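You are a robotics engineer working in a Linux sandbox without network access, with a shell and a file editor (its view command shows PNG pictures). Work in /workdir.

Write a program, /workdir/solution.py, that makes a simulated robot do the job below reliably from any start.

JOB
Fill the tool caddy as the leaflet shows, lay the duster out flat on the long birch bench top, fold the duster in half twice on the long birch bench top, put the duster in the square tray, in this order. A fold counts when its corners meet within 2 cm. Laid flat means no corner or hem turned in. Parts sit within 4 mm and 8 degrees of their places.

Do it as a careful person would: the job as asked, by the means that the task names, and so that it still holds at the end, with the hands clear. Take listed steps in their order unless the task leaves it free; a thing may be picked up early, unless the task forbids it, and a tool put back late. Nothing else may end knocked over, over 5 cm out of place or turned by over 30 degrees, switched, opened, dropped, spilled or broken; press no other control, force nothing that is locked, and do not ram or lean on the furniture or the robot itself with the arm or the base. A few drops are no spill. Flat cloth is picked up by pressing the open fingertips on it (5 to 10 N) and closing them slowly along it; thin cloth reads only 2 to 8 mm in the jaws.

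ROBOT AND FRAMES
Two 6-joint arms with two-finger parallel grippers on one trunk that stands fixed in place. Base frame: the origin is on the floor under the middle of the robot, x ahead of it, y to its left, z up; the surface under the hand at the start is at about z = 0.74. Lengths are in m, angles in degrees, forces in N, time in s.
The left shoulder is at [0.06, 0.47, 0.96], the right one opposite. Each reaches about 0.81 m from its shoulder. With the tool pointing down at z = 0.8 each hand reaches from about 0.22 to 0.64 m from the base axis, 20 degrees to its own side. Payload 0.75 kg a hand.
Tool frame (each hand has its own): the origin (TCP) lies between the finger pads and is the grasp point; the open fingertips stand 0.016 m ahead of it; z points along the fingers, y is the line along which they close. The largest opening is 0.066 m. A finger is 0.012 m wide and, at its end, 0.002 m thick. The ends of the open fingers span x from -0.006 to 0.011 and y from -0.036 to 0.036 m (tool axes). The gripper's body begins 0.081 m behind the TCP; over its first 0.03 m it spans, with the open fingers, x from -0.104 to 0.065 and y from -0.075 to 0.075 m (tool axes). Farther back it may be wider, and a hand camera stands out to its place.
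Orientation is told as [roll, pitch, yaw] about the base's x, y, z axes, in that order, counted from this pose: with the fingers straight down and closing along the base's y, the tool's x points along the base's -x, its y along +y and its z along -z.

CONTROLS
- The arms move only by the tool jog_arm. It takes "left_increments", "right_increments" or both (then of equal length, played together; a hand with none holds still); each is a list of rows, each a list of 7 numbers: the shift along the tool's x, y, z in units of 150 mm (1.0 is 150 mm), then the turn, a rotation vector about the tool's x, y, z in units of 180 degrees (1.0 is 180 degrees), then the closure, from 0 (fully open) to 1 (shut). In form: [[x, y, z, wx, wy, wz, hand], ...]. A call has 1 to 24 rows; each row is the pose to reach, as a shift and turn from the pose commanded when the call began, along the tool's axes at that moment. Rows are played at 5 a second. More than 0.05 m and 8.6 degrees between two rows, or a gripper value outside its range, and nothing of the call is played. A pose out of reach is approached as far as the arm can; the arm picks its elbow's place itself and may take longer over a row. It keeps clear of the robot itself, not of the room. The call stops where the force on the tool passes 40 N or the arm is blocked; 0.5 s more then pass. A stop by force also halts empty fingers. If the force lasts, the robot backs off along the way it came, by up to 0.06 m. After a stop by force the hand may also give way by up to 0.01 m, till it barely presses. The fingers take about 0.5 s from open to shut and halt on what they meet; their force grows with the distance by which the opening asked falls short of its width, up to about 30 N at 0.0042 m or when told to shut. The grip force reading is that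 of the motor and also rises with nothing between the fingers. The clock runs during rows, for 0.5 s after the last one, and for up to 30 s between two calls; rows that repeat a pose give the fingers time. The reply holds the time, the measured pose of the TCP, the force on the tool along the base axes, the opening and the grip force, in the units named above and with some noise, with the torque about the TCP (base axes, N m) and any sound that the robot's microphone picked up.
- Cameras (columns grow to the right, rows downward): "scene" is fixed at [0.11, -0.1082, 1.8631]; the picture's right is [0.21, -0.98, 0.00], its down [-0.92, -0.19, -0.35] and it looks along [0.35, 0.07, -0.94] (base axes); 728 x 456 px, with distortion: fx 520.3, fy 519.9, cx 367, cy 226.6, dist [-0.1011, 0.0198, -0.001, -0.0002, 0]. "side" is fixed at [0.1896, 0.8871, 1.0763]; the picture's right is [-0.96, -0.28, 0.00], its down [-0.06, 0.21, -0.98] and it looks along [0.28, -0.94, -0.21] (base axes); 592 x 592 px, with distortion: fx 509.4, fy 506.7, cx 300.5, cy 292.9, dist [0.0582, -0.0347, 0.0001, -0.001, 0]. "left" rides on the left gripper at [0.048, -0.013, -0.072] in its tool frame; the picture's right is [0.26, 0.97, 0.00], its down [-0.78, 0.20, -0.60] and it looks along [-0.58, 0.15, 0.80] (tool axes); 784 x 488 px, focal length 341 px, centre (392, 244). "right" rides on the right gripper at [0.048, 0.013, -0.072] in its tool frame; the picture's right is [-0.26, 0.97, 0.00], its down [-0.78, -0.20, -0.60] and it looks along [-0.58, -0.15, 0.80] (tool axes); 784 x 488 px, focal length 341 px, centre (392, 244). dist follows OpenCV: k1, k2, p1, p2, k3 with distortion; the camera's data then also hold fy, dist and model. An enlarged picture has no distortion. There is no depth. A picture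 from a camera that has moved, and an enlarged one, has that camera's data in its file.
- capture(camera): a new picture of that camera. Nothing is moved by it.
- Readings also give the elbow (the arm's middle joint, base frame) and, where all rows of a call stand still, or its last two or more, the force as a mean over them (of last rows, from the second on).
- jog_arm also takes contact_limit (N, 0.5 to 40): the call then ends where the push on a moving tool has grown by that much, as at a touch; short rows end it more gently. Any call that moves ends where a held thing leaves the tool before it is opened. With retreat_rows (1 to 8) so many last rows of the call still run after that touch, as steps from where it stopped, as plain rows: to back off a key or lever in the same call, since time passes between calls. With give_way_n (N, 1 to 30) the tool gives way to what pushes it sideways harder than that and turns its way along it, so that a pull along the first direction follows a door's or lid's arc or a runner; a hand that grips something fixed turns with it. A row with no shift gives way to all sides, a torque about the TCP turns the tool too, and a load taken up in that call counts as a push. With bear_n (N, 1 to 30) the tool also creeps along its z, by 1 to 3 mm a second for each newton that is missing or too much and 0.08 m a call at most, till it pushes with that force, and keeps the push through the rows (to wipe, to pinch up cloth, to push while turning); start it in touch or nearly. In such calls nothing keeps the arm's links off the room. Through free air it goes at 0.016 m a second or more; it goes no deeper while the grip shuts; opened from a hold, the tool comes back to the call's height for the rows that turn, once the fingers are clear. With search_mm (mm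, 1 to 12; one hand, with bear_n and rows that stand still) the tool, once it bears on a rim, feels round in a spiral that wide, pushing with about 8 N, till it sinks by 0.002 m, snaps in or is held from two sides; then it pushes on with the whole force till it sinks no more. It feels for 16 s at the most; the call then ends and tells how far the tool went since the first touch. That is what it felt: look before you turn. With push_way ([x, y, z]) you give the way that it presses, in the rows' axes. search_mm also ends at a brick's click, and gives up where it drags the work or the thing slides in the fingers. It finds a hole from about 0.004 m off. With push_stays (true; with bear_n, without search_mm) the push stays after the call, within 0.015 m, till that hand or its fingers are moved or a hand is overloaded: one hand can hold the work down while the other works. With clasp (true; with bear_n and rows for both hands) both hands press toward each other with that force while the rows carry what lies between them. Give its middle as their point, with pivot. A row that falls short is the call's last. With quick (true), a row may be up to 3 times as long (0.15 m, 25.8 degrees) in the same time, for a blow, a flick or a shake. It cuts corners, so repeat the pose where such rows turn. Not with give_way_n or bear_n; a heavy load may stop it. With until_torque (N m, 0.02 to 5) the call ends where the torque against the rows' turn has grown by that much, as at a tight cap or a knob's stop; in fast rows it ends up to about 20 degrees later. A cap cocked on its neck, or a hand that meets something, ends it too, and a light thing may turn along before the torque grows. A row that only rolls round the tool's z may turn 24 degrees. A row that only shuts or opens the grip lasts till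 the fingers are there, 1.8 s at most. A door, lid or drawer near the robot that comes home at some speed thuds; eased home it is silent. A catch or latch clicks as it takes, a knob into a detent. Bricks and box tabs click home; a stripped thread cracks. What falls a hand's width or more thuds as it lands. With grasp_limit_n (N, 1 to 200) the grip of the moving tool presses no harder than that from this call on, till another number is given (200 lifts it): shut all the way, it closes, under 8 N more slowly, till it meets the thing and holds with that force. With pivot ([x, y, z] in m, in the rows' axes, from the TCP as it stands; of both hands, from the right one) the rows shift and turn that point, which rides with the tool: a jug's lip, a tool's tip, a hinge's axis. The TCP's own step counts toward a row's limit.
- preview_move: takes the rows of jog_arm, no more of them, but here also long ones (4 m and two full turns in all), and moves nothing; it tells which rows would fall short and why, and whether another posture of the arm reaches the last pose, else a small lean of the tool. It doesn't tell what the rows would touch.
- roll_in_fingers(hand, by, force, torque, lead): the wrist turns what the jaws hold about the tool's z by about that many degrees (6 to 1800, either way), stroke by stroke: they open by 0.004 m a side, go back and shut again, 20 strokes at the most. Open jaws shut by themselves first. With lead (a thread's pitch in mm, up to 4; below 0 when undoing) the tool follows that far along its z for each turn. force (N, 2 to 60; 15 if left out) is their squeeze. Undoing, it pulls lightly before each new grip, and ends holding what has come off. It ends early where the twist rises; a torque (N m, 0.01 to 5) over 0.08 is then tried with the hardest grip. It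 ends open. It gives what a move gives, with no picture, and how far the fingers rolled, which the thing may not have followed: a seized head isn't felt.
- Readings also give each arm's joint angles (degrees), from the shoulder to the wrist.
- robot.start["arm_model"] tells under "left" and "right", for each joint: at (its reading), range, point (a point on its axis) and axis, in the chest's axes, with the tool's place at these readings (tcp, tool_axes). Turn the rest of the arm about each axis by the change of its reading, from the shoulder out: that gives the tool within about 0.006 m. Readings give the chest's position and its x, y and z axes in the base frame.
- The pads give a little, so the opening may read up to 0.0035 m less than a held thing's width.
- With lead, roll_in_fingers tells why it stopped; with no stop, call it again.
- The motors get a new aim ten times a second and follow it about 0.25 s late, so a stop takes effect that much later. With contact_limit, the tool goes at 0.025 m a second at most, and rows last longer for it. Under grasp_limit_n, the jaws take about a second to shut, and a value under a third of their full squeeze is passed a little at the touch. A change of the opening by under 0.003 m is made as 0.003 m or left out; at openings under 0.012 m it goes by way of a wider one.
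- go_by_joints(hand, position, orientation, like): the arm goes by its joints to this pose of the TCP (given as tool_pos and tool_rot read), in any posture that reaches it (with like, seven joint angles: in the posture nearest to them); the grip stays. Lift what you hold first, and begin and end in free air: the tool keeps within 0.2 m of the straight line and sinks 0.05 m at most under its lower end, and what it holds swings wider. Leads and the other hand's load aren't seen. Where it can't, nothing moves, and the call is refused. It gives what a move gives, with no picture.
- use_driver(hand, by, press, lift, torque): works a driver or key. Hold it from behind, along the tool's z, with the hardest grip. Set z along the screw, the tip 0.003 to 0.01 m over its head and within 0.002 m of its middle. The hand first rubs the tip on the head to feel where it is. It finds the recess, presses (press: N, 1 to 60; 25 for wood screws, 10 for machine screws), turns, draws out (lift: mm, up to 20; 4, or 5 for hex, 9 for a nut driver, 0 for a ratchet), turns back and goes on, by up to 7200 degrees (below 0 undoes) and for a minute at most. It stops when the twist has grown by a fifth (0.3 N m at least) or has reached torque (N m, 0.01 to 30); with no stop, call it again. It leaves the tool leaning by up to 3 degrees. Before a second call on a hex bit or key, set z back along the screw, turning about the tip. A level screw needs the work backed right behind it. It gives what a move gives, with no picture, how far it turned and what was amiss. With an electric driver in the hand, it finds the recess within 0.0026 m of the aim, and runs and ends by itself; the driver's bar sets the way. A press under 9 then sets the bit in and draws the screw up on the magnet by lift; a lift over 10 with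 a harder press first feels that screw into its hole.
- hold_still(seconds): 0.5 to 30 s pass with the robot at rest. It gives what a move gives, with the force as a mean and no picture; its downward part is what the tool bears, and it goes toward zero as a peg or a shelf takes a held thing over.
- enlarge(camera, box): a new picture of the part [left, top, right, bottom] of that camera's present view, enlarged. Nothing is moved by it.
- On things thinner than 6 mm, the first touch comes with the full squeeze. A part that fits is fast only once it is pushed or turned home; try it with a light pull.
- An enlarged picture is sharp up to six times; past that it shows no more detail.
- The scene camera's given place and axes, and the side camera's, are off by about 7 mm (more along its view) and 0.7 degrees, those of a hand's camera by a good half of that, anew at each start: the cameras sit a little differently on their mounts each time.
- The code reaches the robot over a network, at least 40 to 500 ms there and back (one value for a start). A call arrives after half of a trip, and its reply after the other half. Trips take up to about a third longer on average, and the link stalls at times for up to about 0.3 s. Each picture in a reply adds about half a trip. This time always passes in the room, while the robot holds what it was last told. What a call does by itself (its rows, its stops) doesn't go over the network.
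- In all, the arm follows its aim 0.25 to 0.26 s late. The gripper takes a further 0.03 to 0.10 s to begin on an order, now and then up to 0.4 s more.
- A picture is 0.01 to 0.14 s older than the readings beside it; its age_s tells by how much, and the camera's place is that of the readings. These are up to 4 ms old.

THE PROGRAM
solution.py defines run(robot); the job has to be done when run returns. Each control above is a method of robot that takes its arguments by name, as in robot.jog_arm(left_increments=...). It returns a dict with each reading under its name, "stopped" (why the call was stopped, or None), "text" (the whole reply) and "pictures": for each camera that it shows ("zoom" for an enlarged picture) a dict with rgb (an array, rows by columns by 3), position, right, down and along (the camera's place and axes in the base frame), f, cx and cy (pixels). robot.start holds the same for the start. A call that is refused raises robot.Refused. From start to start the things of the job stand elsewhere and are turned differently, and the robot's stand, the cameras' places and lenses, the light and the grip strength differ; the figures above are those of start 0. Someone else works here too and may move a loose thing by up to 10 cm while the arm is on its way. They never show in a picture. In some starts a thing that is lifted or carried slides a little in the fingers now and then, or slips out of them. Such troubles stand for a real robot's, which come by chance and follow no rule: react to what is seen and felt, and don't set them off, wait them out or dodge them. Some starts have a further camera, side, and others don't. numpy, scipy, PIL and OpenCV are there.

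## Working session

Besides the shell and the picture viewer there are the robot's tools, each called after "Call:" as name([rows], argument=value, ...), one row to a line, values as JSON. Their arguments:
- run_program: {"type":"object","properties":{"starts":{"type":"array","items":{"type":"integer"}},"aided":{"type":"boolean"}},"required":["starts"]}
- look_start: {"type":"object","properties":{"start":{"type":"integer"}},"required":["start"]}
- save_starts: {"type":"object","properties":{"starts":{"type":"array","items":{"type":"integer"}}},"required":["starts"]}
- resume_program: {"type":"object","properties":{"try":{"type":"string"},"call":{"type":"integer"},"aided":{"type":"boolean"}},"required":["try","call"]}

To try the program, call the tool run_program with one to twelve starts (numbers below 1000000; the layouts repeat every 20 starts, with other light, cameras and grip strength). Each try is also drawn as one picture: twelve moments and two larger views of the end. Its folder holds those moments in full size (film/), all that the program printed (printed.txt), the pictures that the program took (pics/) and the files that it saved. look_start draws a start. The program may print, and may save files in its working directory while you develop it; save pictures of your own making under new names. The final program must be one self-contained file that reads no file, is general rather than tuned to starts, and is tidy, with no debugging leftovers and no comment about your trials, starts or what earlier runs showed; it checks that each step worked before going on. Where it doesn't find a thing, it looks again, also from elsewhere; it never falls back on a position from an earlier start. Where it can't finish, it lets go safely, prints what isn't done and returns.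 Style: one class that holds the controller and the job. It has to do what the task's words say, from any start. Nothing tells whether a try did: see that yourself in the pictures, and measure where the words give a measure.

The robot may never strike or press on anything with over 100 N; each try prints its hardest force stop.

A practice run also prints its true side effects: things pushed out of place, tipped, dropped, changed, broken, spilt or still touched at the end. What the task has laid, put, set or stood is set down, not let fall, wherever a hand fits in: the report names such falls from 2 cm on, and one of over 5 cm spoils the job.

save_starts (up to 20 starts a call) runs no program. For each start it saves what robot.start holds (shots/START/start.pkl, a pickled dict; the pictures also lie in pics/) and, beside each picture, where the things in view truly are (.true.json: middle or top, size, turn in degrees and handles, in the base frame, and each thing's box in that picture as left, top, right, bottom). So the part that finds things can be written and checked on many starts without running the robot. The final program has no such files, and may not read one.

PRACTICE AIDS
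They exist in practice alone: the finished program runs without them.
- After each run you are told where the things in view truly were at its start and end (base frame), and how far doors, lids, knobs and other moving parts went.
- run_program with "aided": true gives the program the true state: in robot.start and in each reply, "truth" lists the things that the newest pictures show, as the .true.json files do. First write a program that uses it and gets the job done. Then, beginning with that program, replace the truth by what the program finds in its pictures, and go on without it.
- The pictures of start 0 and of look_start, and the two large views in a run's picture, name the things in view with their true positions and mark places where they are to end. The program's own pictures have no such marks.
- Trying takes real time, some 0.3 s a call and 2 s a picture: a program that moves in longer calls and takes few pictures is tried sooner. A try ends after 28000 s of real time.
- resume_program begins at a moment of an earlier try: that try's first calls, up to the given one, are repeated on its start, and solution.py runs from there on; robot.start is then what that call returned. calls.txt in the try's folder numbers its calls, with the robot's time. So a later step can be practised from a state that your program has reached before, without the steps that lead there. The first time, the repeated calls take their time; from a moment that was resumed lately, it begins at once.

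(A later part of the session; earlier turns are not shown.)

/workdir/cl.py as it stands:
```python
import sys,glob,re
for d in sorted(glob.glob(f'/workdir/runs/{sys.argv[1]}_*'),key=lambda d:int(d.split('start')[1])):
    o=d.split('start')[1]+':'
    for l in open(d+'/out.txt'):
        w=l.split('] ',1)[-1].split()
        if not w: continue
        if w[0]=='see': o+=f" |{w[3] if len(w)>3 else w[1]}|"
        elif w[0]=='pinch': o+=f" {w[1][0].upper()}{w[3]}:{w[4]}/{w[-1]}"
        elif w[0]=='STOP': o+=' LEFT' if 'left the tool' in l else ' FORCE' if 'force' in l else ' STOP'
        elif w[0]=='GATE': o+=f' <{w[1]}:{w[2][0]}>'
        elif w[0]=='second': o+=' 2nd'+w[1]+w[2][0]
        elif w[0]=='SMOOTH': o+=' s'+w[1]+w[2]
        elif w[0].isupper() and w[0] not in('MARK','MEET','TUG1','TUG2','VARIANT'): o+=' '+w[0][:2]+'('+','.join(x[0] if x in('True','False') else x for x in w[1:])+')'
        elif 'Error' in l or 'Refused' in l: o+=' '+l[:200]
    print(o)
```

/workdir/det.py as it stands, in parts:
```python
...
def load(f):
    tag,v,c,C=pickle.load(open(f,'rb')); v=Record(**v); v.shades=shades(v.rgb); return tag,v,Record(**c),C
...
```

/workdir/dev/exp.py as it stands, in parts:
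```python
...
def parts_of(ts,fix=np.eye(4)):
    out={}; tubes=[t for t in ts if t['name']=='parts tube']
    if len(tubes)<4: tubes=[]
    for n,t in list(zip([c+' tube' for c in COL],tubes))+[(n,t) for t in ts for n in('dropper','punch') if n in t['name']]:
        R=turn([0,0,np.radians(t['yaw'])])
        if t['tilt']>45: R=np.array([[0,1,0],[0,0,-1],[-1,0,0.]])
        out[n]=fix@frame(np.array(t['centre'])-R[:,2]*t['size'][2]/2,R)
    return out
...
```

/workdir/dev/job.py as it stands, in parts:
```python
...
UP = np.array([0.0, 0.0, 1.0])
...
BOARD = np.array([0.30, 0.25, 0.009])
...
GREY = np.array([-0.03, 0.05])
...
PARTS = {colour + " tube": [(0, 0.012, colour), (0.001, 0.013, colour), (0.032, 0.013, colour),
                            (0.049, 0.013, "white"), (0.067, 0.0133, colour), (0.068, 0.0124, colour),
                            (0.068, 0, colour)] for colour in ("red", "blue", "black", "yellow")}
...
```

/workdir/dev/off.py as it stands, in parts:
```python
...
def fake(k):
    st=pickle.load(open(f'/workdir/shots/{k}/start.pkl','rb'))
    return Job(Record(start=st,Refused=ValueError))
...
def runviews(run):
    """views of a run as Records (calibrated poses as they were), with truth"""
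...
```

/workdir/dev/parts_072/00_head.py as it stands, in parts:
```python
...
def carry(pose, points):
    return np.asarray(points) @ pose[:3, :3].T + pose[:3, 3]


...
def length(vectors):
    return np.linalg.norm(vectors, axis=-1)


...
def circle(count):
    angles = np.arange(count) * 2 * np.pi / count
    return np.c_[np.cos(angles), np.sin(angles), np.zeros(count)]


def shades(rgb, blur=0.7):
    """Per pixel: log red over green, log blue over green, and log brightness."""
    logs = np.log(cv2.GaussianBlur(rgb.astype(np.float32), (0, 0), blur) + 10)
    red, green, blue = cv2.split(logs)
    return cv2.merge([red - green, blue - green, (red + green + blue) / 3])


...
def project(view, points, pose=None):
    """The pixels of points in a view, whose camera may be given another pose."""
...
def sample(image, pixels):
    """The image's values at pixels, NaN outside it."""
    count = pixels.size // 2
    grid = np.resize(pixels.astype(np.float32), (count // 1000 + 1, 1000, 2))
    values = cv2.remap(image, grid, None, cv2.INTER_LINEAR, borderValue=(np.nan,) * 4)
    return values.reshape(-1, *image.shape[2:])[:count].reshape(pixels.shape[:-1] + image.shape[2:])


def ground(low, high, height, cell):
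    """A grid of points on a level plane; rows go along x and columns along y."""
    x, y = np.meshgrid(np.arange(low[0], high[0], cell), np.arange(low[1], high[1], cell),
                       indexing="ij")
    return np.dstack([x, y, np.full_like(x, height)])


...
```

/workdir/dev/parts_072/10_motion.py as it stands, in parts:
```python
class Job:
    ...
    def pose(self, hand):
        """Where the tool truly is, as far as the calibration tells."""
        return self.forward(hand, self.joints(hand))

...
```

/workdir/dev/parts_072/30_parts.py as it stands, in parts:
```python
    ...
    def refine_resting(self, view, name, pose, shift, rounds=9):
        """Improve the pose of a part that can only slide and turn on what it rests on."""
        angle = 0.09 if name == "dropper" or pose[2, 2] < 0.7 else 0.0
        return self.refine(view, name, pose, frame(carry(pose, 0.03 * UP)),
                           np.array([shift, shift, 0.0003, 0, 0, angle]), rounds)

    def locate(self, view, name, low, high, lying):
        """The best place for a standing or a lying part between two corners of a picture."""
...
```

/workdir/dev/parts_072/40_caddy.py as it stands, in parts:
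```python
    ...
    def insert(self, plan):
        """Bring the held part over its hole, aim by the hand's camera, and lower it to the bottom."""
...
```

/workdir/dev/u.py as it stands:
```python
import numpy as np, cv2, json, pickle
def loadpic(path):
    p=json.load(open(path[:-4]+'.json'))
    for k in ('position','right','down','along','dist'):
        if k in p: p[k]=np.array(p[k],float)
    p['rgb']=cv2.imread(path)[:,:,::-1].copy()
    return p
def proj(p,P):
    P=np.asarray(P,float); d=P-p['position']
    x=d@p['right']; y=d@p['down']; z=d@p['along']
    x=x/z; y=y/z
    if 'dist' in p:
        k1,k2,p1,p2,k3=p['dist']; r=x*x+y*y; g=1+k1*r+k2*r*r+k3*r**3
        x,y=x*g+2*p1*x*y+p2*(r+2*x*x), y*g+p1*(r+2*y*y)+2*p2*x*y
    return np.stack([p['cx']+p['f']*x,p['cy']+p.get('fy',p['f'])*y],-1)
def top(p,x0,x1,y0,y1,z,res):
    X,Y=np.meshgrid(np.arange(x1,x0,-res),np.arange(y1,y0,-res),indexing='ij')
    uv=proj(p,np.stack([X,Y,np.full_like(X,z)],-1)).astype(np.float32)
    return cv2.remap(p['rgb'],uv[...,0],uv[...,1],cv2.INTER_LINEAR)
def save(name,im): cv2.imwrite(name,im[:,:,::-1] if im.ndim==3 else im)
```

```bash
cd /workdir && python cl.py 072 | cut -c1-1500
```

```text
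138: |0.28| DR(0.7,0.4) R0:22/1.9 |0.43| SP(1.7,0.9,0.0) L0:25/1.9 R1:42/2.6 |0.36| DR(1.1,0.9) R0:30/1.9 |0.4| SP(2.2,0.9,0.1) L0:25/1.6 R1:44/1.9 |0.74| SP(0.7,0.9,0.1) LEFT L0:9/1.3 R1:16/1.3 |0.94| SL(32) |0.94| s03 |0.94| s00 |0.94| s11 |0.94| s33 |0.95| s23 |0.94| s32 |0.94| FE(2.5) LEFT L0:16/0.0 R1:40/1.6 L0:12/1.6 |0.47| |0.47| SP(1.2,0.5,0.4) L0:33/1.9 R2:23/2.9 |0.44| DR(1.2,1.0) R3:16/0.0 LEFT R3:24/1.9 |0.55| SP(2.1,1.0,0.0) L3:28/10.6 R2:27/1.9 |0.79| SL(36) |0.79| s12 |0.84| s03 |0.86| s11 |0.86| s22 |0.87| s33 |0.87| SP(2.5,1.0,1.0) L3:19/1.0 R0:3/1.6 |0.96| SL(35) |0.96| s11 |0.96| s22 |0.97| FE(1.7) L3:15/1.0 R0:23/1.6 |0.52| |0.52| FE(0.9) L3:22/6.1 R0:20/3.8 |0.51| |0.51| SP(2.4,0.7,0.3) L2:5/1.6 R1:37/1.0 LEFT |0.88| SL(47) |0.88| s12 |0.95| s03 |0.96| s11 |0.96| |0.97| L2:31/1.6 R1:33/1.6 |0.51| |0.5| |0.5| PA(fold_away) |0.51| |0.51| R0:43/1.9 |0.27| |0.27| |0.27| FA(fold_across)
140: |0.27| DR(1.1,0.9) R0:14/1.6 |0.31| DR(1.0,0.9) R0:21/2.6 |0.4| SP(1.4,0.9,0.0) L0:13/2.2 R1:24/1.9 |0.76| |0.76| SP(1.6,0.4,0.7) L3:12/1.6 R2:20/1.6 |0.65| |0.65| SP(2.4,0.5,0.7) L0:6/1.3 R1:24/1.6 |0.97| s00 |0.96| FE(2.2) LEFT L0:25/1.3 R1:20/0.6 |0.65| |0.65| FE(1.6) L0:71/1.9 R1:88/1.9 |0.66| |0.66| FE(1.4) L0:70/1.9 R1:87/1.9 |0.66| |0.66| SP(2.8,0.6,1.0) L3:25/1.6 R2:17/1.3 |0.97| s00 |0.98| FE(2.9) L3:23/1.6 R2:26/1.3 |0.64| |0.64| SP(2.5,1.0,0.9) LEFT L0:5/0.0 R1:23/1.3 L0:2/1.6 |0.88| s12 |0.88| s03 |0.98| s00 |0.98| L0:37/1.3 R1:26/1.6 |0.5| |0.51| |0.49| FA(fold_away) |0.49| SP(2.8,1.0,0.8) L0:127/1.9 R1:67/1.9 |0.5| SP(2.5,0.7,0.7) L0:6/0.0 R1:26/1.6 L0:3/0.0 |0.5| SP(2.3,0.7,0.7) L3:28/1.6 R1:27/1.3 |0.99| LEFT L0:39/1.6 R1:40/1.0 |0.51| |0.5| |0.5| PA(fold_away) R1:44/2.2 |0.26| |0.26| |0.27| FA(fold_across) |0.27| DR(1.0,0.8) R2:6/1.6 |0.32| SP(1.7,0.8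,0.8) L1:20/2.2 R3:74/1.9
141: |0.26| DR(0.8,0.8) R2:23/2.2 |0.49| SP(1.6,0.8,0.0) L2:18/1.9 R1:16/2.5 |0.55| SP(1.4,0.8,0.8) L2:36/1.5 R3:12/0.3 R3:16/1.9 |0.7| SP(1.4,0.7,0.3) L2:14/0.0 R1:12/5.3 LEFT L2:25/1.5 |0.64| |0.64| SP(2.6,0.5,1.0) L3:16/1.5 R0:19/2.2 |0.97| SL(44) |0.96| s22 |0.96| |0.97| L3:32/1.5 R0:30/0.3 |0.97| L3:33/0.0 R0:39/1.2 |0.97| L3:37/1.5 R0:42/1.2 |0.5| |0.5| |0.5| PA(fold_away) |0.5| R1:49/1.9 |0.26| |0.27| |0.26| FA(fold_across) |0.26| DR(0.8,0.8) R0:4/1.9 |0.32| DR(1.2,1.0) R0:100/1.5 |0.33| SP(2.2,1.0,0.9) L0:76/2.2 R2:15/1.5 |0.32| DR(1.2,0.8) R3:22/0.0 R3:22/1.9 |0.54| SP(1.7,0.8,0.0) L3:17/1.5 R2:47/1.5 |0.59| SP(1.9,0.8,0.8) LEFT L3:3/1.5 R0:20/1.5 |0.69| DR(0.7,0.7) R1:22/0.3 R1:33/1.9 |0.48| SP(2.0,0.7,0.2) LEFT L1:23/0.0 R2:78/1.9 L1:25/1.9
142: [141 216s 374r] fill_caddy:1101 < main:14 < go:41 RuntimeError('the black tube did not go in')

143: |0.29| DR(0.4,0.4) R2:20/2.4 |0.42| SP(1.5,0.4,0.2) LEFT L2:32/1.6 R1:28/1.9 |0.48| |0.48| DR(0.9,0.7) R3:23/0.0 R3:28/2.7 |0.52| SP(2.5,0.7,0.6) L3:19/3.8 R0:25/3.5 LEFT |0.32| DR(0.9,0.6) R3:20/1.4 |0.4| SP(1.6,0.6,0.0) L3:30/1.9 R0:39/1.9 |0.54| |0.54| DR(1.5,1.0) R0:18/1.9 |0.49| SP(1.7,0.0,1.0) L1:108/1.9 R2:16/1.9 |0.47| |0.47| DR(1.2,0.7) R0:25/7.0 |0.38| SP(1.7,0.7,0.0) L0:20/1.9 R3:82/2.7 |0.58| |0.58| SP(1.1,0.1,0.8) LEFT L1:20/1.9 R2:18/1.6 |0.54| |0.54| SP(1.9,0.2,0.7) LEFT L0:7/2.4 R3:18/0.0 LEFT R3:17/0.0 |0.53| SP(2.4,0.4,0.9) LEFT L0:27/1.9 R3:23/1.6 |0.97| SL(26) |0.97| |0.97| L0:39/1.6 R3:36/1.6 |0.5| |0.5| |0.5| PA(fold_away) |0.5| R2:47/2.4 |0.26| |0.27| |0.27| PA(fold_across) R3:166/2.2 |0.26| FA(put_away) |0.26| DR(0.9,0.8) R3:9/2.7
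144: |0.26| DR(0.9,0.7) R3:22/0.0 R3:26/1.7 |0.39| DR(1.0,0.7) R1:15/1.7 |0.42| SP(1.7,0.7,0.2) L1:22/1.7 R0:79/1.7 |0.59| |0.59| SP(2.7,0.9,0.8) L2:5/1.3 R3:18/1.7 LEFT |0.99| L2:37/1.3 R3:37/1.3 |0.51| |0.51| |0.51| PA(fold_away) R0:37/2.3 |0.26| |0.26| |0.26| PA(fold_across) R0:169/1.7 |0.24| PA(put_away) DO() |0.24| |0.24| DR(1.1,0.9) R0:12/1.7 |0.35| DR(0.8,0.9) R0:13/10.2 |0.42| SP(1.9,0.9,0.0) L0:16/2.0 R1:65/2.0 |0.49| |0.49| DR(1.2,1.0) R3:10/1.7 |0.47| SP(2.1,1.0,0.0) L3:15/1.3 R2:92/2.6 |0.43| SP(1.5,1.0,0.8) LEFT L3:26/1.7 R0:14/1.7 |0.7| SP(2.1,1.0,0.1) LEFT L3:23/1.7 R2:49/2.0 |0.68| SP(1.3,1.0,0.0) L3:13/1.7 R1:107/0.0 R1:107/1.7 |0.51| DR(1.2,0.9) R2:22/2.0 |0.4| SP(1.7,0.9,0.0) L2:13/1.7 R1:5/1.7 |0.62| |0.62| SP(2.2,0.4,0.8) L3:26/1.7 R0:20/1.7 |0.98| s22 |0.98| |0.99| L3:29/1.3 R0:29/1.7 |0.5| |0.48| |0.48| PA(fold_away) |0.5| R1:33/2.0 |0.26| |0.26| |0.26| FA(fold_across)
145: |0.25| DR(0.9,0.8) R3:35/2.2 |0.38| SP(1.8,0.8,0.0) L3:28/1.6 R1:79/2.0 |0.49| SP(1.9,0.8,1.0) L3:45/1.4 R0:20/1.6 |0.61| |0.61| SP(2.4,0.9,0.3) L2:7/0.0 R1:20/1.5 L2:26/1.6 |0.64| |0.64| SP(1.7,0.2,0.4) L3:16/1.6 R0:20/1.3 |0.89| s12 |0.88| s03 |0.97| s00 |0.97| L3:33/1.6 R0:37/1.6 |0.51| |0.51| |0.51| PA(fold_away) R1:47/1.9 |0.26| |0.26| |0.27| PA(fold_across) R1:168/1.9 |0.25| FA(put_away) |0.25| DR(0.9,0.8) R0:16/1.5 |0.38| SP(1.1,0.8,0.2) LEFT L1:14/1.8 R3:84/1.6 |0.32| DR(0.9,0.8) R1:19/2.4 |0.37| SP(2.6,0.8,0.9) LEFT L1:17/1.6 R2:15/1.6 |0.51| SP(1.5,0.6,0.9) LEFT L1:38/1.8 R2:28/1.8 |0.39| SP(1.5,1.0,0.9) L1:41/0.0 R2:37/1.6 L1:33/0.0 |0.4| SP(1.5,0.9,0.9) L1:45/0.0 R2:17/1.1 L1:41/8.3 |0.34| DR(1.1,0.8) LEFT R3:15/1.4 |0.4| SP(1.2,0.8,0.0) L3:31/1.6 R0:47/2.6
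146: |0.24| DR(0.6,0.5) R0:7/3.5 |0.42| SP(1.7,0.5,0.0) L0:30/2.0 R2:87/1.8 |0.46| SP(1.0,0.5,0.8) LEFT LEFT L0:25/0.0 R1:18/0.0 L0:26/0.0 R1:17/1.8 |0.46| SP(1.3,0.5,0.7) LEFT L0:18/10.7 R1:15/1.8 LEFT |0.28| DR(1.0,0.8) R3:83/10.9 |0.29| DR(1.1,0.8) R3:75/3.6 |0.34| SP(1.5,0.8,0.6) L3:112/1.9 R0:5/1.5 |0.6| SP(1.8,0.8,1.0) LEFT L3:82/5.9 R0:18/1.8 |0.55| DR(1.0,1.0) R0:25/2.4 |0.37| SP(1.5,1.0,0.0) L0:20/1.5 R1:31/1.8 |0.6| |0.6| FE(1.6) LEFT L0:53/0.0 R1:33/8.0 L0:43/1.6 |0.59| |0.59| SP(2.9,0.7,1.0) L3:13/1.6 R2:22/1.6 |0.97| s00 |0.96| s22 |0.96| s23 |0.96| LEFT L3:28/1.6 R2:38/1.6 |0.48| |0.49| |0.49| PA(fold_away) |0.49| R1:47/9.5 |0.34| |0.34| |0.35| FA(fold_across) |0.35| SP(1.9,1.0,0.8) L2:126/1.5 R1:26/1.8 |0.6| SP(1.5,0.5,0.9) L3:90/1.4 R2:20/1.6 |0.6| |0.6| SP(2.2,0.8,0.6) L0:11/1.6 R1:25/1.5
147: |0.27| DR(1.1,0.9) R2:16/2.1 |0.54| SP(2.0,0.9,0.5) L2:14/1.2 R1:25/1.8 |0.68| |0.68| SP(2.5,0.7,0.8) LEFT L3:8/0.0 R0:20/0.0 LEFT L3:11/1.5 R0:20/0.0 |0.66| SP(2.6,0.7,0.8) L3:3/1.5 R0:19/1.5 |0.97| s03 |0.97| s00 |0.97| s11 |0.97| L3:39/1.5 R0:35/1.5 |0.51| |0.51| |0.5| FA(fold_away) |0.5| SP(2.9,1.0,0.9) L3:116/1.5 R0:114/1.8 |0.51| |0.51| SP(2.6,0.7,0.7) L3:12/1.5 R1:17/1.8 |1.0| LEFT L2:25/0.0 R1:48/1.5 |0.94| LEFT L2:41/1.5 R1:40/1.2 |0.5| |0.5| |0.51| PA(fold_away) |0.5| R1:48/3.3 |0.26| |0.27| |0.26| PA(fold_across) R1:166/1.8 |0.26| FA(put_away) |0.26| DR(0.7,0.7) R1:9/2.1 |0.27| DR(1.1,0.8) R3:18/1.8 |0.5| SP(1.7,0.8,0.0) L3:9/2.4 R2:33/1.5 |0.57| DR(0.8,0.8) R3:4/2.1 |0.45| SP(1.8,0.8,0.0) L3:5/2.1 R2:39/2.4 |0.32| DR(1.2,1.0) R0:25/1.8 |0.28| DR(1.0,0.9) R1:22/0.0 R1:7/2.1
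148: |0.25| DR(0.8,0.7) R2:19/1.8 |0.45| SP(2.0,0.7,0.3) LEFT L2:10/0.9 R1:32/1.8 |0.8| SL(24) |0.84| s12 |0.84| s03 |0.84| s00 |0.84| s33 |0.84| s21 |0.85| s30 |0.86| FE(1.9) L2:26/0.0 R1:30/1.5 LEFT L2:8/2.1 |0.49| |0.49| SP(2.2,0.3,0.8) L3:8/1.8 R0:16/1.5 |0.63| |0.63| SP(2.5,0.7,0.5) L2:21/1.5 R1:11/1.8 |0.9| s12 |0.88| s03 |0.98| s33 |0.98| |1.0| L2:36/3.0 R1:45/1.2 |0.5| |0.49| |0.5| FA(fold_away) |0.5| SP(1.8,0.0,0.8) LEFT L2:103/0.0 R1:115/1.2 L2:95/2.1 |0.5| SP(2.2,0.4,0.5) L2:21/1.5 R1:18/1.5 |0.61| |0.61| SP(2.5,0.4,1.0) LEFT L3:15/1.8 R0:17/0.0 LEFT R0:16/1.8 |0.63| |0.63| FE(1.0) L3:77/8.4 R0:85/1.8 |0.62| |0.62| FE(1.4) L3:73/0.0 R0:87/1.8 LEFT L3:59/2.1 |0.63| |0.63| SP(2.0,0.8,0.1) L2:22/1.5 R1:12/1.5 |0.55| |0.55| FE(0.7) L2:85/1.5 R1:99/1.8 |0.55| |0.55| SP(1.7,0.3,0.8) L3:8/1.8 R0:16/1.5 |0.63| |0.63| FE(1.4) L3:53/1.2 R0:82/1.8 |0.6| |0.6| SP(2.3,0.8,0.4) L2:19/1.8 R1:13/1.8 |0.59|
153: |0.27| DR(0.7,0.6) R2:21/10.6 |0.44| DR(1.1,0.9) R0:18/2.8 |0.43| SP(1.7,0.9,0.0) L0:14/1.4 R3:39/2.0 |0.54| SP(2.3,0.9,1.0) L0:24/1.7 R3:17/0.0 LEFT R3:18/1.7 |0.73| DR(0.8,0.9) R2:24/2.2 |0.41| SP(1.8,0.9,0.0) L2:30/1.7 R1:23/5.3 |0.7| |0.7| SP(2.1,0.4,0.5) LEFT L1:8/1.4 R0:21/1.7 |0.97| s00 |0.97| L1:33/1.7 R0:37/3.9 |0.5| |0.49| |0.5| PA(fold_away) R3:41/2.2 |0.25| |0.26| |0.26| FA(fold_across) |0.26| DR(1.0,0.8) R3:4/2.8 |0.45| SP(1.7,0.8,0.0) L0:23/2.2 R1:20/7.0 |0.69| |0.69| SP(2.8,1.0,0.8) L3:9/1.7 R2:16/1.7 |0.98| s00 |0.98| L3:35/1.7 R2:42/1.7 |0.48| |0.49| |0.49| FA(fold_away) |0.49| DR(1.3,1.0) R2:98/3.6 |0.4| SP(1.8,1.0,0.5) LEFT L2:34/3.1 R3:19/1.4 |0.68| DR(1.0,1.0) R0:24/2.2 |0.5| SP(2.0,1.0,0.0) LEFT L0:22/2.0 R3:47/2.2 |0.69|
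154: |0.26| DR(0.9,0.7) R1:25/2.0 |0.5| SP(2.1,0.7,0.3) LEFT L1:25/1.6 R0:105/0.0 R0:97/1.6 |0.64| DR(0.6,0.7) R1:27/2.0 |0.47| SP(1.5,0.7,0.0) L1:19/2.2 R0:54/1.8 |0.63| |0.63| SP(3.0,1.0,0.9) L2:6/1.4 R3:9/1.6 LEFT |0.42| DR(1.0,0.8) R0:25/2.0 |0.45| SP(1.8,0.8,0.0) LEFT L0:23/1.6 R1:77/0.0 LEFT R1:78/2.2 |0.43| DR(0.9,0.7) LEFT R3:15/1.4 |0.48| SP(2.4,0.7,0.0) L3:21/1.6 R0:91/1.8 |0.54| SP(1.1,0.7,0.0) L3:17/1.6 R2:40/0.0 LEFT R2:46/0.0 |0.57| DR(1.7,0.8) R0:25/2.0 |0.36| SP(1.8,0.8,0.0) L0:23/1.8 R3:14/1.0 |0.61| |0.61| SP(2.4,0.3,0.8) LEFT L1:16/1.6 R2:17/0.0 R2:23/1.6 |0.77| s12 |0.77| s03 |0.86| s22 |0.84| s21 |0.84| s23 |0.84| s32 |0.86| FE(1.1) L1:5/1.2 R2:19/1.6 |0.64| |0.64| DR(1.1,1.0) R3:20/0.0 LEFT R3:23/2.0 |0.38| SP(2.3,1.0,0.2) L3:22/1.6 R1:35/1.6 |0.67| SP(1.3,1.0,0.0) L3:11/2.2 R1:46/0.0 R1:38/0.0
```

```bash
cd /workdir && python fo.py 072 | cut -c1-420; cat runs/072_start142/out.txt | cut -c1-200 | head -20; ls runs/072_start142 runs/072_start142/pics | head -60
```

```text
138/621 hems [8 8] u [149 150] d [-1 12] adv [14 16] u2 [133 143] raw1 L-18,-2,4 R-22,-16,19 pre1 L-17,-4,2 R-14,-16,21 [298 147 294 149] [3 3 5 7] [11 12] PASS
      hem 24 304 u 161 adv 14 u2 147 raw2 45 pre2 36 (-18,-4,1 -35,9,2 -9,20,8) fold_a 36 (-18,-3,0 -35,10,2 -8,20,5) [158 157 158 149] [3 9 5 8] [26] [158 157 158 149] [3 9 5 8] [26 6] FAIL
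140/500 hems [-1 28] u [148 146] d [-3 12] adv [13 9] u2 [138 134] raw1 L-4,-3,0 R-86,-58,-2 pre1 L-4,-3,1 R-79,-65,-6 [297 142 293 150] [3 3 4 7] [7 39] FAIL
140/610 hems [12 11] u [154 156] d [4 2] adv [23 26] u2 [147 140] raw1 L-8,0,4 R-2,-8,1 pre1 L-7,0,5 R-1,-6,1 [300 148 291 149] [4 4 2 5] [2 5] PASS
      hem 24 292 u 148 adv 4 u2 146 raw2 26 pre2 25 (-6,-5,3 -3,-7,6 -2,18,5) fold_a 23 (-6,-6,3 -2,-7,6 -2,16,5) [152 153 158 150] [4 5 3 4] [27] [152 153 158 150] [4 5 3 4] [27 1] FAIL
141/363 fold L-280,38,15 R-285,33,-2 [293 290 294 290] [10 4 7 10] [7 5]
141/378 fold L-276,32,0 R-286,32,-2 [292 291 293 286] [7 5 7 9] [7 5]
141/392 hems [4 9] u [134 150] d [12 3] adv [0 16] u2 [130 150] raw1 L-16,4,10 R-4,4,2 pre1 L-12,14,3 R-2,2,0 [299 146 294 144] [15 4 5 7] [16 4] PASS
      hem 26 296 u 159 adv 18 u2 142 raw2 41 pre2 39 (-12,24,1 -18,-1,4 -1,34,7) fold_a 39 (-14,24,1 -18,2,4 -2,37,7) [159 149 161 144] [13 10 4 5] [31] [159 149 161 144] [13 10 4 5] [31 3] FAIL
143/512 hems [8 13] u [143 148] d [-4 12] adv [5 13] u2 [144 138] raw1 L-8,-1,5 R-15,-1,-2 pre1 L-7,-2,3 R-15,-1,-1 [307 148 296 146] [3 3 3 7] [10 15] PASS
      hem 31 296 u 149 adv 4 u2 147 raw2 16 pre2 15 (-7,-2,1 -15,1,3 -6,6,2) fold_a 14 (-7,-3,1 -14,1,3 -3,6,2) [149 150 150 148] [3 4 3 6] [14] PASS
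      put_aw 24 (-10,3,2 -16,18,3 1,19,1) [154 144 155 148] [8 3 3 3] [23] FAIL
144/341 hems [12 9] u [160 155] d [4 4] adv [34 24] u2 [137 144] raw1 L-3,7,6 R1,2,7 pre1 L-1,6,7 R3,2,3 [299 148 294 149] [3 2 2 2] [5 3] PASS
      hem 24 294 u 150 adv 5 u2 150 raw2 21 pre2 15 (-2,4,2 -1,1,3 -6,13,3) fold_a 14 (-2,4,2 0,2,3 -5,13,3) [149 152 149 150] [3 2 2 2] [14] PASS
      put_aw 18 (-3,4,4 -5,5,5 -6,17,3) [143 140 152 144] [6 3 2 2] [18] PASS
144/693 hems [12 12] u [148 144] d [9 -3] adv [13 6] u2 [142 137] raw1 L-3,14,16 R-8,-5,31 pre1 L1,3,8 R11,8,12 [289 145 284 148] [8 4 7 3] [3 8] PASS
      hem 33 297 u 145 adv 4 u2 144 raw2 96 pre2 40 (0,4,-1 -1,11,4 -9,37,12) fold_a 40 (0,5,-1 -1,12,5 -9,37,13) [151 153 156 154] [3 5 3 6] [25] [151 153 156 154] [3 5 3 6] [25 2] FAIL
145/360 hems [11 7] u [149 145] d [-0 -3] adv [14 7] u2 [144 144] raw1 L-12,4,0 R-9,-2,4 pre1 L-12,1,4 R-6,-1,1 [302 145 294 148] [1 5 3 4] [11 7] PASS
      hem 29 294 u 157 adv 15 u2 147 raw2 22 pre2 15 (-13,-3,6 -6,0,8 -7,8,9) fold_a 15 (-13,-4,6 -6,0,7 -7,9,9) [149 151 150 148] [3 7 2 5] [19] PASS
      put_aw 21 (-18,2,2 -13,8,8 -8,18,7) [147 143 156 148] [11 2 6 3] [21] FAIL
146/494 hems [8 13] u [147 146] d [4 -5] adv [11 10] u2 [138 131] raw1 L-51,2,17 R-1,-8,15 pre1 L1,4,1 R9,-6,1 [291 149 281 148] [6 4 5 3] [2 3] PASS
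      hem 25 295 u 194 adv 20 u2 177 raw2 216 pre2 215 (0,4,5 -6,31,4 7,215,5) fold_a 211 (0,4,4 -10,29,6 15,210,0) [182 175 241 151] [2 20 15 7] [30] [182 175 241 151] [2 20 15 7] [30 11] FAIL
147/342 hems [2 9] u [160 143] d [12 -5] adv [34 3] u2 [132 130] raw1 L-6,18,1 R-23,-5,1 pre1 L-7,12,1 R-16,2,0 [301 150 292 148] [4 4 7 8] [11 18] FAIL
147/444 fold L-257,28,9 R-289,24,5 [298 293 299 275] [9 8 4 8] [6 1]
147/458 hems [-4 7] u [152 139] d [12 -5] adv [20 0] u2 [143 138] raw1 L0,-1,13 R-9,-10,4 pre1 L-4,-1,7 R-11,-9,3 [297 149 297 147] [6 4 5 6] [7 12] PASS
      hem 36 305 u 150 adv 4 u2 149 raw2 26 pre2 20 (-6,-3,4 -10,9,5 0,14,12) fold_a 19 (-5,-3,4 -8,10,5 2,13,11) [151 154 155 152] [5 4 4 7] [16] PASS
      put_aw 29 (-11,2,6 -12,20,6 9,23,8) [148 143 156 146] [6 2 3 6] [25] FAIL
148/415 hems [9 12] u [145 155] d [-2 5] adv [7 24] u2 [144 134] raw1 L-28,7,1 R-12,0,1 pre1 L-27,5,2 R-12,4,0 [301 149 299 141] [11 5 8 7] [30 11] FAIL
153/404 hems [12 17] u [148 144] d [2 8] adv [13 6] u2 [148 135] raw1 L-13,15,0 R-1,-5,8 pre1 L-8,9,-2 R0,4,5 [297 147 291 148] [4 5 3 5] [13 2] PASS
      hem 32 291 u 148 adv 4 u2 146 raw2 28 pre2 25 (-5,6,-1 -4,1,1 1,23,9) fold_a 26 (-6,6,0 -4,2,1 3,24,10) [148 150 153 148] [4 10 3 2] [22] [148 150 153 148] [4 10 3 2] [22 3] FAIL
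153/572 hems [13 10] u [171 142] d [12 -5] adv [42 2] u2 [144 119] raw1 L4,6,2 R-14,6,-4 pre1 L4,7,3 R-21,8,-6 [292 143 298 148] [5 6 9 6] [6 19] FAIL
[38 68s 81r] caddy 0.1 [36 36 17 36 36]
[40 68s 84r] cal 15 [ 3.3 -6.   0. ] [-2.  -0.1 -0.2  2.7  2.2  1.5] [ 2.4  0.1 -0.1 -4.1 -3.7 -2.6]
[40 68s 84r] MARK cal
[41 68s 85r] caddy 0.1 [36 36 17 36 36]
[42 68s 111r] survey red:1 blu:lie3 bla:264 yel:0 dro:1 pun:1 [0.485, 0.13, 0.766] -90.0
[42 68s 111r] plan red tube True ('left', np.float64(0.2))
[45 85s 122r] hover red tube 0.67 [ 1.   0.8 -0.   0.   0.   0. ]
[54 100s 137r] held red tube 0.5 [ 0.3  0.6 -0.5 22.6  2.  -1.2]
[54 100s 137r] rings [21 24  4  0 16] [-0.6  0.6 -0.7]
[54 100s 137r] over foot [ 1.6  2.1 36.2] est-true [ 0.3 -0.6  0.2] tilt 1.2 1 yaw -79.0 F [1.3, -0.1, 1.4]
[67 114s 154r] lowered -0.5 foot [ 1.9 -0.7 -0.5] est-true [ 1.7 -0.4 -0.5] tilt 1.2 1 yaw -80.0 F [-5.2, 4.7, 6.0]
[71 122s 164r] caddy 0.2 [24 36 19 36 36]
[72 122s 169r] survey red:IN blu:lie3 bla:269 yel:0 dro:1 pun:1 [0.485, 0.13, 0.766] -90.0
[72 122s 170r] plan blue tube False ('right', np.float64(1.4))
[76 134s 179r] hover blue tube 0.39 [ 0.1  0.4 -4.6 -2.5  0.  -0. ]
[87 156s 219r] stand foot [ 0.5  2.2 26.3] est-true [231.3 103.1  13.3] tilt 0.4 1 yaw -34.0 F [0.6, -0.5, 2.7]
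[91 161s 225r] stood foot [-1.   0.6  3.4] est-true [231.8 102.7  13.4] tilt 0.4 0 yaw -34.0 F [-4.5, -8.0, 10.4]
[96 173s 233r] caddy 0.2 [24 36 20 36 36]
[97 173s 238r] survey red:IN blu:0 bla:271 yel:0 dro:1 pun:1 [0.485, 0.13, 0.766] -90.0
[97 173s 238r] plan blue tube True ('left', np.float64(0.1))
runs/072_start142:
cal.pkl
calls.txt
film
film.png
log.pkl
out.txt
pics
printed.txt
solution.py

runs/072_start142/pics:
000_left.json
000_left.png
000_right.json
000_right.png
000_scene.json
000_scene.png
000_side.json
000_side.png
002_zoom.json
002_zoom.png
003_zoom.json
003_zoom.png
004_zoom.json
004_zoom.png
007_left.json
007_left.png
010_left.json
010_left.png
012_left.json
012_left.png
015_left.json
015_left.png
018_left.json
018_left.png
020_left.json
020_left.png
023_left.json
023_left.png
029_right.json
029_right.png
031_right.json
031_right.png
034_right.json
034_right.png
036_right.json
036_right.png
039_right.json
039_right.png
041_right.json
041_right.png
043_right.json
043_right.png
046_right.json
046_right.png
049_zoom.json
049_zoom.png
050_zoom.json
050_zoom.png
```

```bash
cd /workdir && cat dev/off.py | head -60; cat dev/mock.py; ls runs/072_start142/pics | grep zoom.png | tr '\n' ' '; tail -12 runs/072_start142/out.txt | cut -c1-150
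```

```text
# offline helpers
import sys; sys.path.insert(0,'/workdir/dev')
import json,glob,pickle,time,warnings
from job import *
from u import loadpic,save
np.set_printoptions(precision=1,suppress=True,linewidth=200)
def fake(k):
    st=pickle.load(open(f'/workdir/shots/{k}/start.pkl','rb'))
    return Job(Record(start=st,Refused=ValueError))
def truth(k): return json.load(open(f'/workdir/shots/{k}/pics/000_scene.true.json'))['things']
def thing(ts,name): return [t for t in ts if t['name']==name][0]
def runviews(run):
    """views of a run as Records (calibrated poses as they were), with truth"""
    log,views,keep=pickle.load(open(f'/workdir/runs/{run}/log.pkl','rb')); out=[]
    fs=[f for f in sorted(glob.glob(f'/workdir/runs/{run}/pics/*.png'),key=lambda f:int(f.split('/')[-1].split('_')[0])) if '/000_' not in f]
    vs=views[1:]; fs=fs[len(fs)-len(vs):]
    for e,f in zip(vs,fs):
        if e is None: continue
        n,d,tr,w=e
        v=Record(**d); v.rgb=cv2.imread(f)[:,:,::-1].copy(); v.shades=shades(v.rgb); v.n=n; v.blurred={}; v.truth=tr; v.width=w; v.file=f; out.append(v)
    return out,keep,log
# a kinematic stand-in for the robot, to catch slips in the code; pictures come from a saved run
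from off import *
import os
class Mock:
    Refused=type('Refused',(Exception,),{})
    def __init__(m,k,truth):
        m.start=pickle.load(open(f'/workdir/shots/{k}/start.pkl','rb')); m.start['truth']=truth; m.s={k:v for k,v in m.start.items() if k not in('pictures',)}; m.s['stopped']=None; m.n=0
    def jog_arm(m,**kw):
        s=m.s=dict(m.s); m.n+=1
        for h in HANDS:
            rows=kw.get(h+'_increments')
            if rows is None: continue
            R=np.array(rows); assert 1<=len(R)<=24 and (R[:,6]>=0).all() and (R[:,6]<=1).all(); json.dumps(rows)
            D=np.diff(np.vstack([np.zeros(7),R]),axis=0); assert length(D[:,:3]).max()*.15<.05 and length(D[:,3:6]).max()*180<9.6,D
            P=frame(s[h+'_tool_pos'],Rotation.from_euler('xyz',s[h+'_tool_rot'],degrees=True).as_matrix()@FINGERS_DOWN)@nudge(R[-1,:6]*np.r_[[.15]*3,[np.pi]*3])
            s[h+'_tool_pos']=P[:3,3].tolist(); s[h+'_tool_rot']=Rotation.from_matrix(P[:3,:3]@FINGERS_DOWN).as_euler('xyz',degrees=True).tolist()
            s[h+'_gripper_width']=max(.0018,(1-R[-1,6])*FULL_OPENING); s[h+'_wrist_force']=[0,0,0]; s['clock']+=len(R)*.2
        return s
    def hold_still(m,**kw): return m.s
def mock(cls,run,mark,n=None):
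    """the job at a mark, seeing always the picture of call n"""
    views,keep,log=runviews(run); n0,d=pickle.load(open(f'/workdir/runs/{run}/{mark}.pkl','rb')); os.makedirs('/tmp/mock',exist_ok=True); os.chdir('/tmp/mock'); open('out.txt','w')
    v=[v for v in views if v.n<=(n or n0)][-1]; j=cls(Mock(int(run.split('start')[1])%20,v.truth)); vars(j).update(d); j.look_down=lambda a,b:j.shown; j.shown=v; j.pics={v.n:v for v in views}
    j.find_tray=j.choose_ground; j.mark=lambda n:None; j.lead={h:np.zeros(6) for h in HANDS}; return j
002_zoom.png 003_zoom.png 004_zoom.png 049_zoom.png 050_zoom.png 051_zoom.png 052_zoom.png 054_zoom.png 089_zoom.png 090_zoom.png 119_zoom.png 120_zoom.png 151_zoom.png 152_zoom.png 153_zoom.png 154_zoom.png 155_zoom.png 156_zoom.png 157_zoom.png 159_zoom.png 160_zoom.png 161_zoom.png 162_zoom.png 163_zoom.png 164_zoom.png 166_zoom.png 167_zoom.png 168_zoom.png 169_zoom.png 170_zoom.png [134 216s 347r] caddy 0.3 [24 14 21 36 36]
[135 216s 352r] survey red:IN blu:IN bla:272 yel:0 dro:1 pun:1 [0.485, 0.13, 0.766] -90.0
[135 216s 352r] plan black tube False None
[136 216s 355r] caddy 0.3 [24 16 22 36 36]
[137 216s 359r] survey red:IN blu:IN bla:272 yel:0 dro:1 pun:1 [0.485, 0.13, 0.766] -90.0
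[137 216s 360r] plan black tube False None
[138 216s 362r] caddy 0.3 [24 16 18 36 36]
[139 216s 367r] survey red:IN blu:IN bla:272 yel:0 dro:1 pun:1 [0.485, 0.13, 0.766] -90.0
[139 216s 367r] plan black tube False None
[140 216s 369r] caddy 0.3 [24 15 22 36 36]
[141 216s 374r] survey red:IN blu:IN bla:273 yel:0 dro:1 pun:0 [0.485, 0.13, 0.766] -90.0
[141 216s 374r] fill_caddy:1101 < main:14 < go:41 RuntimeError('the black tube did not go in')
```

```bash
cd /workdir && cat > t22.py <<'E'
import sys; sys.path.insert(0,'/workdir/dev')
from off import *
from exp import parts_of
views,keep,log=runviews('072_start142')
j=fake(2); vars(j).update(pickle.load(open('runs/072_start142/cal.pkl','rb'))[1])
v=[v for v in views if v.n==42][0]; v.shades=v.shades-j.casts['scene']
T=parts_of(v.truth,j.fix); im=v.rgb.copy()
low,high=j.board[:2,3]-(.19,.25),j.board[:2,3]+(.19,.25)
for lying in (0,1):
    s=j.locate(v,'black tube',low,high,lying); print(lying,s.score,s.pose[:3,3]*1000); cv2.circle(im,tuple(project(v,carry(s.pose,.034*UP)).astype(int).tolist()),25,(255,0,255),1)
s=j.refine_resting(v,'black tube',T['black tube'],.002); print('true',s.score,s.pose[:3,3]*1000,T['black tube'][:3,3]*1000)
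cv2.circle(im,tuple(project(v,carry(T['black tube'],.034*UP)).astype(int).tolist()),25,(0,255,0),1)
p=project(v,carry(T['black tube'],.06*UP)); print(sample(v.shades,p[None]))
cv2.imwrite('v/a.png',im[:,:,::-1])
E
python t22.py
```

```text
0 0.31912571185040245 [208.5 258.7 740. ]
1 0.25720972019360305 [202.6 315.7 753. ]
true 0.2842119961987344 [403.4  81.4 749. ] [403.3  80.9 749. ]
[[ 0.  -0.   3.6]]
```

View /workdir/v/a.png

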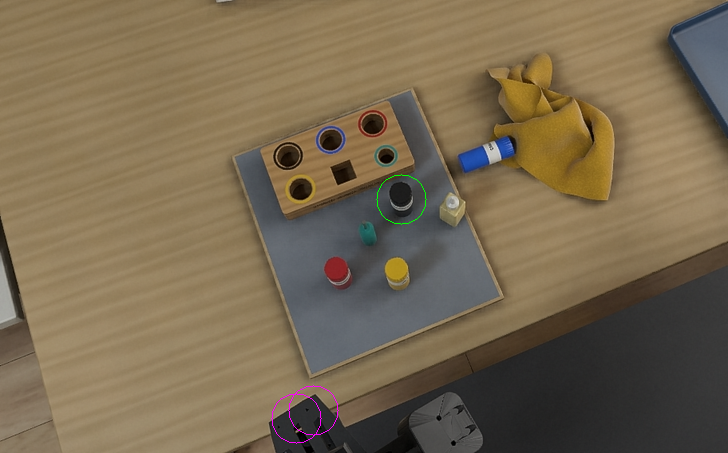

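```bash
cd /workdir && cat > t23.py <<'E'
import sys; sys.path.insert(0,'/workdir/dev')
from off import *
from exp import parts_of
import re,os
for d in sorted(glob.glob('runs/07[012]_*')):
    run=d.split('/')[1]
    if not os.path.exists(d+'/cal.pkl'): continue
    m=re.search(r'\[(\d+) \S+ \S+ survey',open(d+'/out.txt').read())
    log,views,keep=pickle.load(open(d+'/log.pkl','rb'))
    fs=[f for f in sorted(glob.glob(f'{d}/pics/*.png'),key=lambda f:int(f.split('/')[-1].split('_')[0])) if '/000_' not in f]
    vs=views[1:]; fs=fs[len(fs)-len(vs):]
    e,f=[(e,f) for e,f in zip(vs,fs) if e and e[0]==int(m[1])][0]
    j=fake(int(run.split('start')[1])%20); vars(j).update(pickle.load(open(d+'/cal.pkl','rb'))[1])
    v=Record(**e[1]); v.rgb=cv2.imread(f)[:,:,::-1].copy(); v.shades=shades(v.rgb)-j.casts['scene']; v.blurred={}
    T=parts_of(e[2],j.fix)
    points = carry(j.board, ground(-0.45 * BOARD, 0.45 * BOARD, 0, 0.005)); c=sample(v.shades,project(v,points)).reshape(-1,3)
    g=c[(length(c[:,:2]-GREY)<.2)&(c[:,2]>4.2),2]; b=np.percentile(g,70)
    o=f'{run} {b:.2f}'
    for ref in (None,4.95,5.1):
        w=Record(**vars(v)); w.blurred={}
        if ref: w.shades=v.shades+np.float32([0,0,ref-b])
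        o+=' | '+' '.join(f"{j.refine_resting(w,n,T[n],.002).score*100:.0f}" if n in T else '-' for n in PARTS)
    print(o,flush=True)
E
python t23.py
```

```text
070_start100 4.89 | 55 48 40 55 54 55 | 55 48 40 55 53 55 | 56 48 42 55 51 56
070_start101 4.98 | 56 67 35 66 51 57 | 56 67 34 66 52 57 | 56 67 36 66 50 57
070_start102 5.00 | 51 80 36 53 47 56 | 51 80 35 53 48 56 | 51 80 36 54 46 56
070_start103 4.98 | 57 50 38 55 59 56 | 57 50 38 55 59 56 | 57 50 38 55 58 56
070_start105 4.89 | 56 65 41 77 61 58 | 56 65 43 77 61 58 | 56 65 46 77 60 58
070_start106 4.98 | 76 74 41 66 55 58 | 76 74 41 66 55 58 | 76 74 40 66 54 58
070_start107 4.92 | 53 48 44 54 53 56 | 53 48 45 54 52 56 | 54 48 49 55 51 56
070_start108 4.75 | 57 80 46 59 54 55 | 57 80 51 59 53 55 | 57 80 51 59 51 55
070_start109 4.90 | 59 49 39 69 60 57 | 59 50 39 69 59 57 | 59 50 39 69 58 57
070_start113 4.70 | 55 46 37 53 54 58 | 57 46 47 53 51 58 | 58 46 49 53 50 58
070_start114 4.79 | 55 47 42 53 57 58 | 55 47 43 53 55 58 | 55 47 43 53 53 58
070_start116 4.93 | 53 49 61 54 51 56 | 53 49 61 54 51 56 | 53 49 60 54 49 56
071_start120 4.88 | 54 46 39 71 57 57 | 54 46 39 71 56 57 | 54 46 39 71 55 57
071_start121 4.95 | 59 48 39 56 51 57 | 59 48 39 56 51 57 | 59 49 40 57 50 57
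071_start122 4.95 | 54 78 39 50 46 55 | 54 78 39 50 45 55 | 54 78 43 50 44 55
071_start123 5.05 | 52 65 33 52 50 58 | 52 65 31 52 51 58 | 52 65 34 52 49 58
071_start124 5.00 | 73 48 42 66 56 57 | 73 48 42 65 56 57 | 73 53 41 66 55 57
071_start127 4.81 | 54 48 39 55 54 57 | 54 48 42 55 52 57 | 54 49 43 56 50 57
071_start128 5.07 | 58 78 40 56 54 56 | 57 78 41 54 55 56 | 58 78 40 57 54 56
071_start130 4.91 | 56 50 40 53 58 55 | 57 51 41 54 58 55 | 58 52 42 54 56 55
071_start131 4.91 | 55 51 34 51 56 57 | 55 51 35 51 56 57 | 55 51 35 51 55 57
071_start132 4.95 | 67 77 57 78 53 57 | 67 77 57 78 53 57 | 67 77 57 78 51 57
071_start135 4.97 | 54 46 42 51 54 56 | 54 46 42 51 55 56 | 54 46 41 51 53 56
071_start138 4.77 | 46 50 30 54 53 56 | 46 51 33 54 51 56 | 45 52 35 54 49 56
072_start138 4.77 | 46 50 30 54 53 56 | 46 51 33 54 51 56 | 45 52 35 54 49 56
072_start140 4.87 | 55 46 38 54 53 56 | 55 47 37 54 52 56 | 56 47 38 55 50 56
072_start141 4.90 | 60 48 43 56 53 56 | 61 48 44 56 52 56 | 61 48 44 57 51 56
072_start142 4.72 | 55 78 28 50 49 57 | 55 79 37 50 48 57 | 55 79 42 51 47 57
072_start143 5.07 | 56 75 50 72 51 55 | 56 75 46 72 53 55 | 56 75 50 72 51 55
072_start144 4.98 | 74 64 41 53 58 58 | 74 65 41 53 58 58 | 74 64 42 53 57 58
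072_start145 4.97 | 57 63 41 75 59 57 | 57 63 40 75 59 57 | 57 63 43 75 59 57
072_start146 5.07 | 54 74 42 51 50 57 | 54 74 43 50 51 57 | 54 74 42 51 50 57
072_start147 4.84 | 53 51 40 53 48 55 | 54 52 43 55 46 55 | 55 53 46 56 44 55
072_start148 4.93 | 54 77 45 53 47 55 | 54 78 45 53 47 55 | 55 78 46 54 46 55
072_start153 4.94 | 58 52 40 52 55 57 | 58 52 40 52 55 57 | 59 52 40 53 54 57
072_start154 5.01 | 58 72 43 75 57 56 | 58 72 43 75 57 56 | 59 72 43 75 56 56
```

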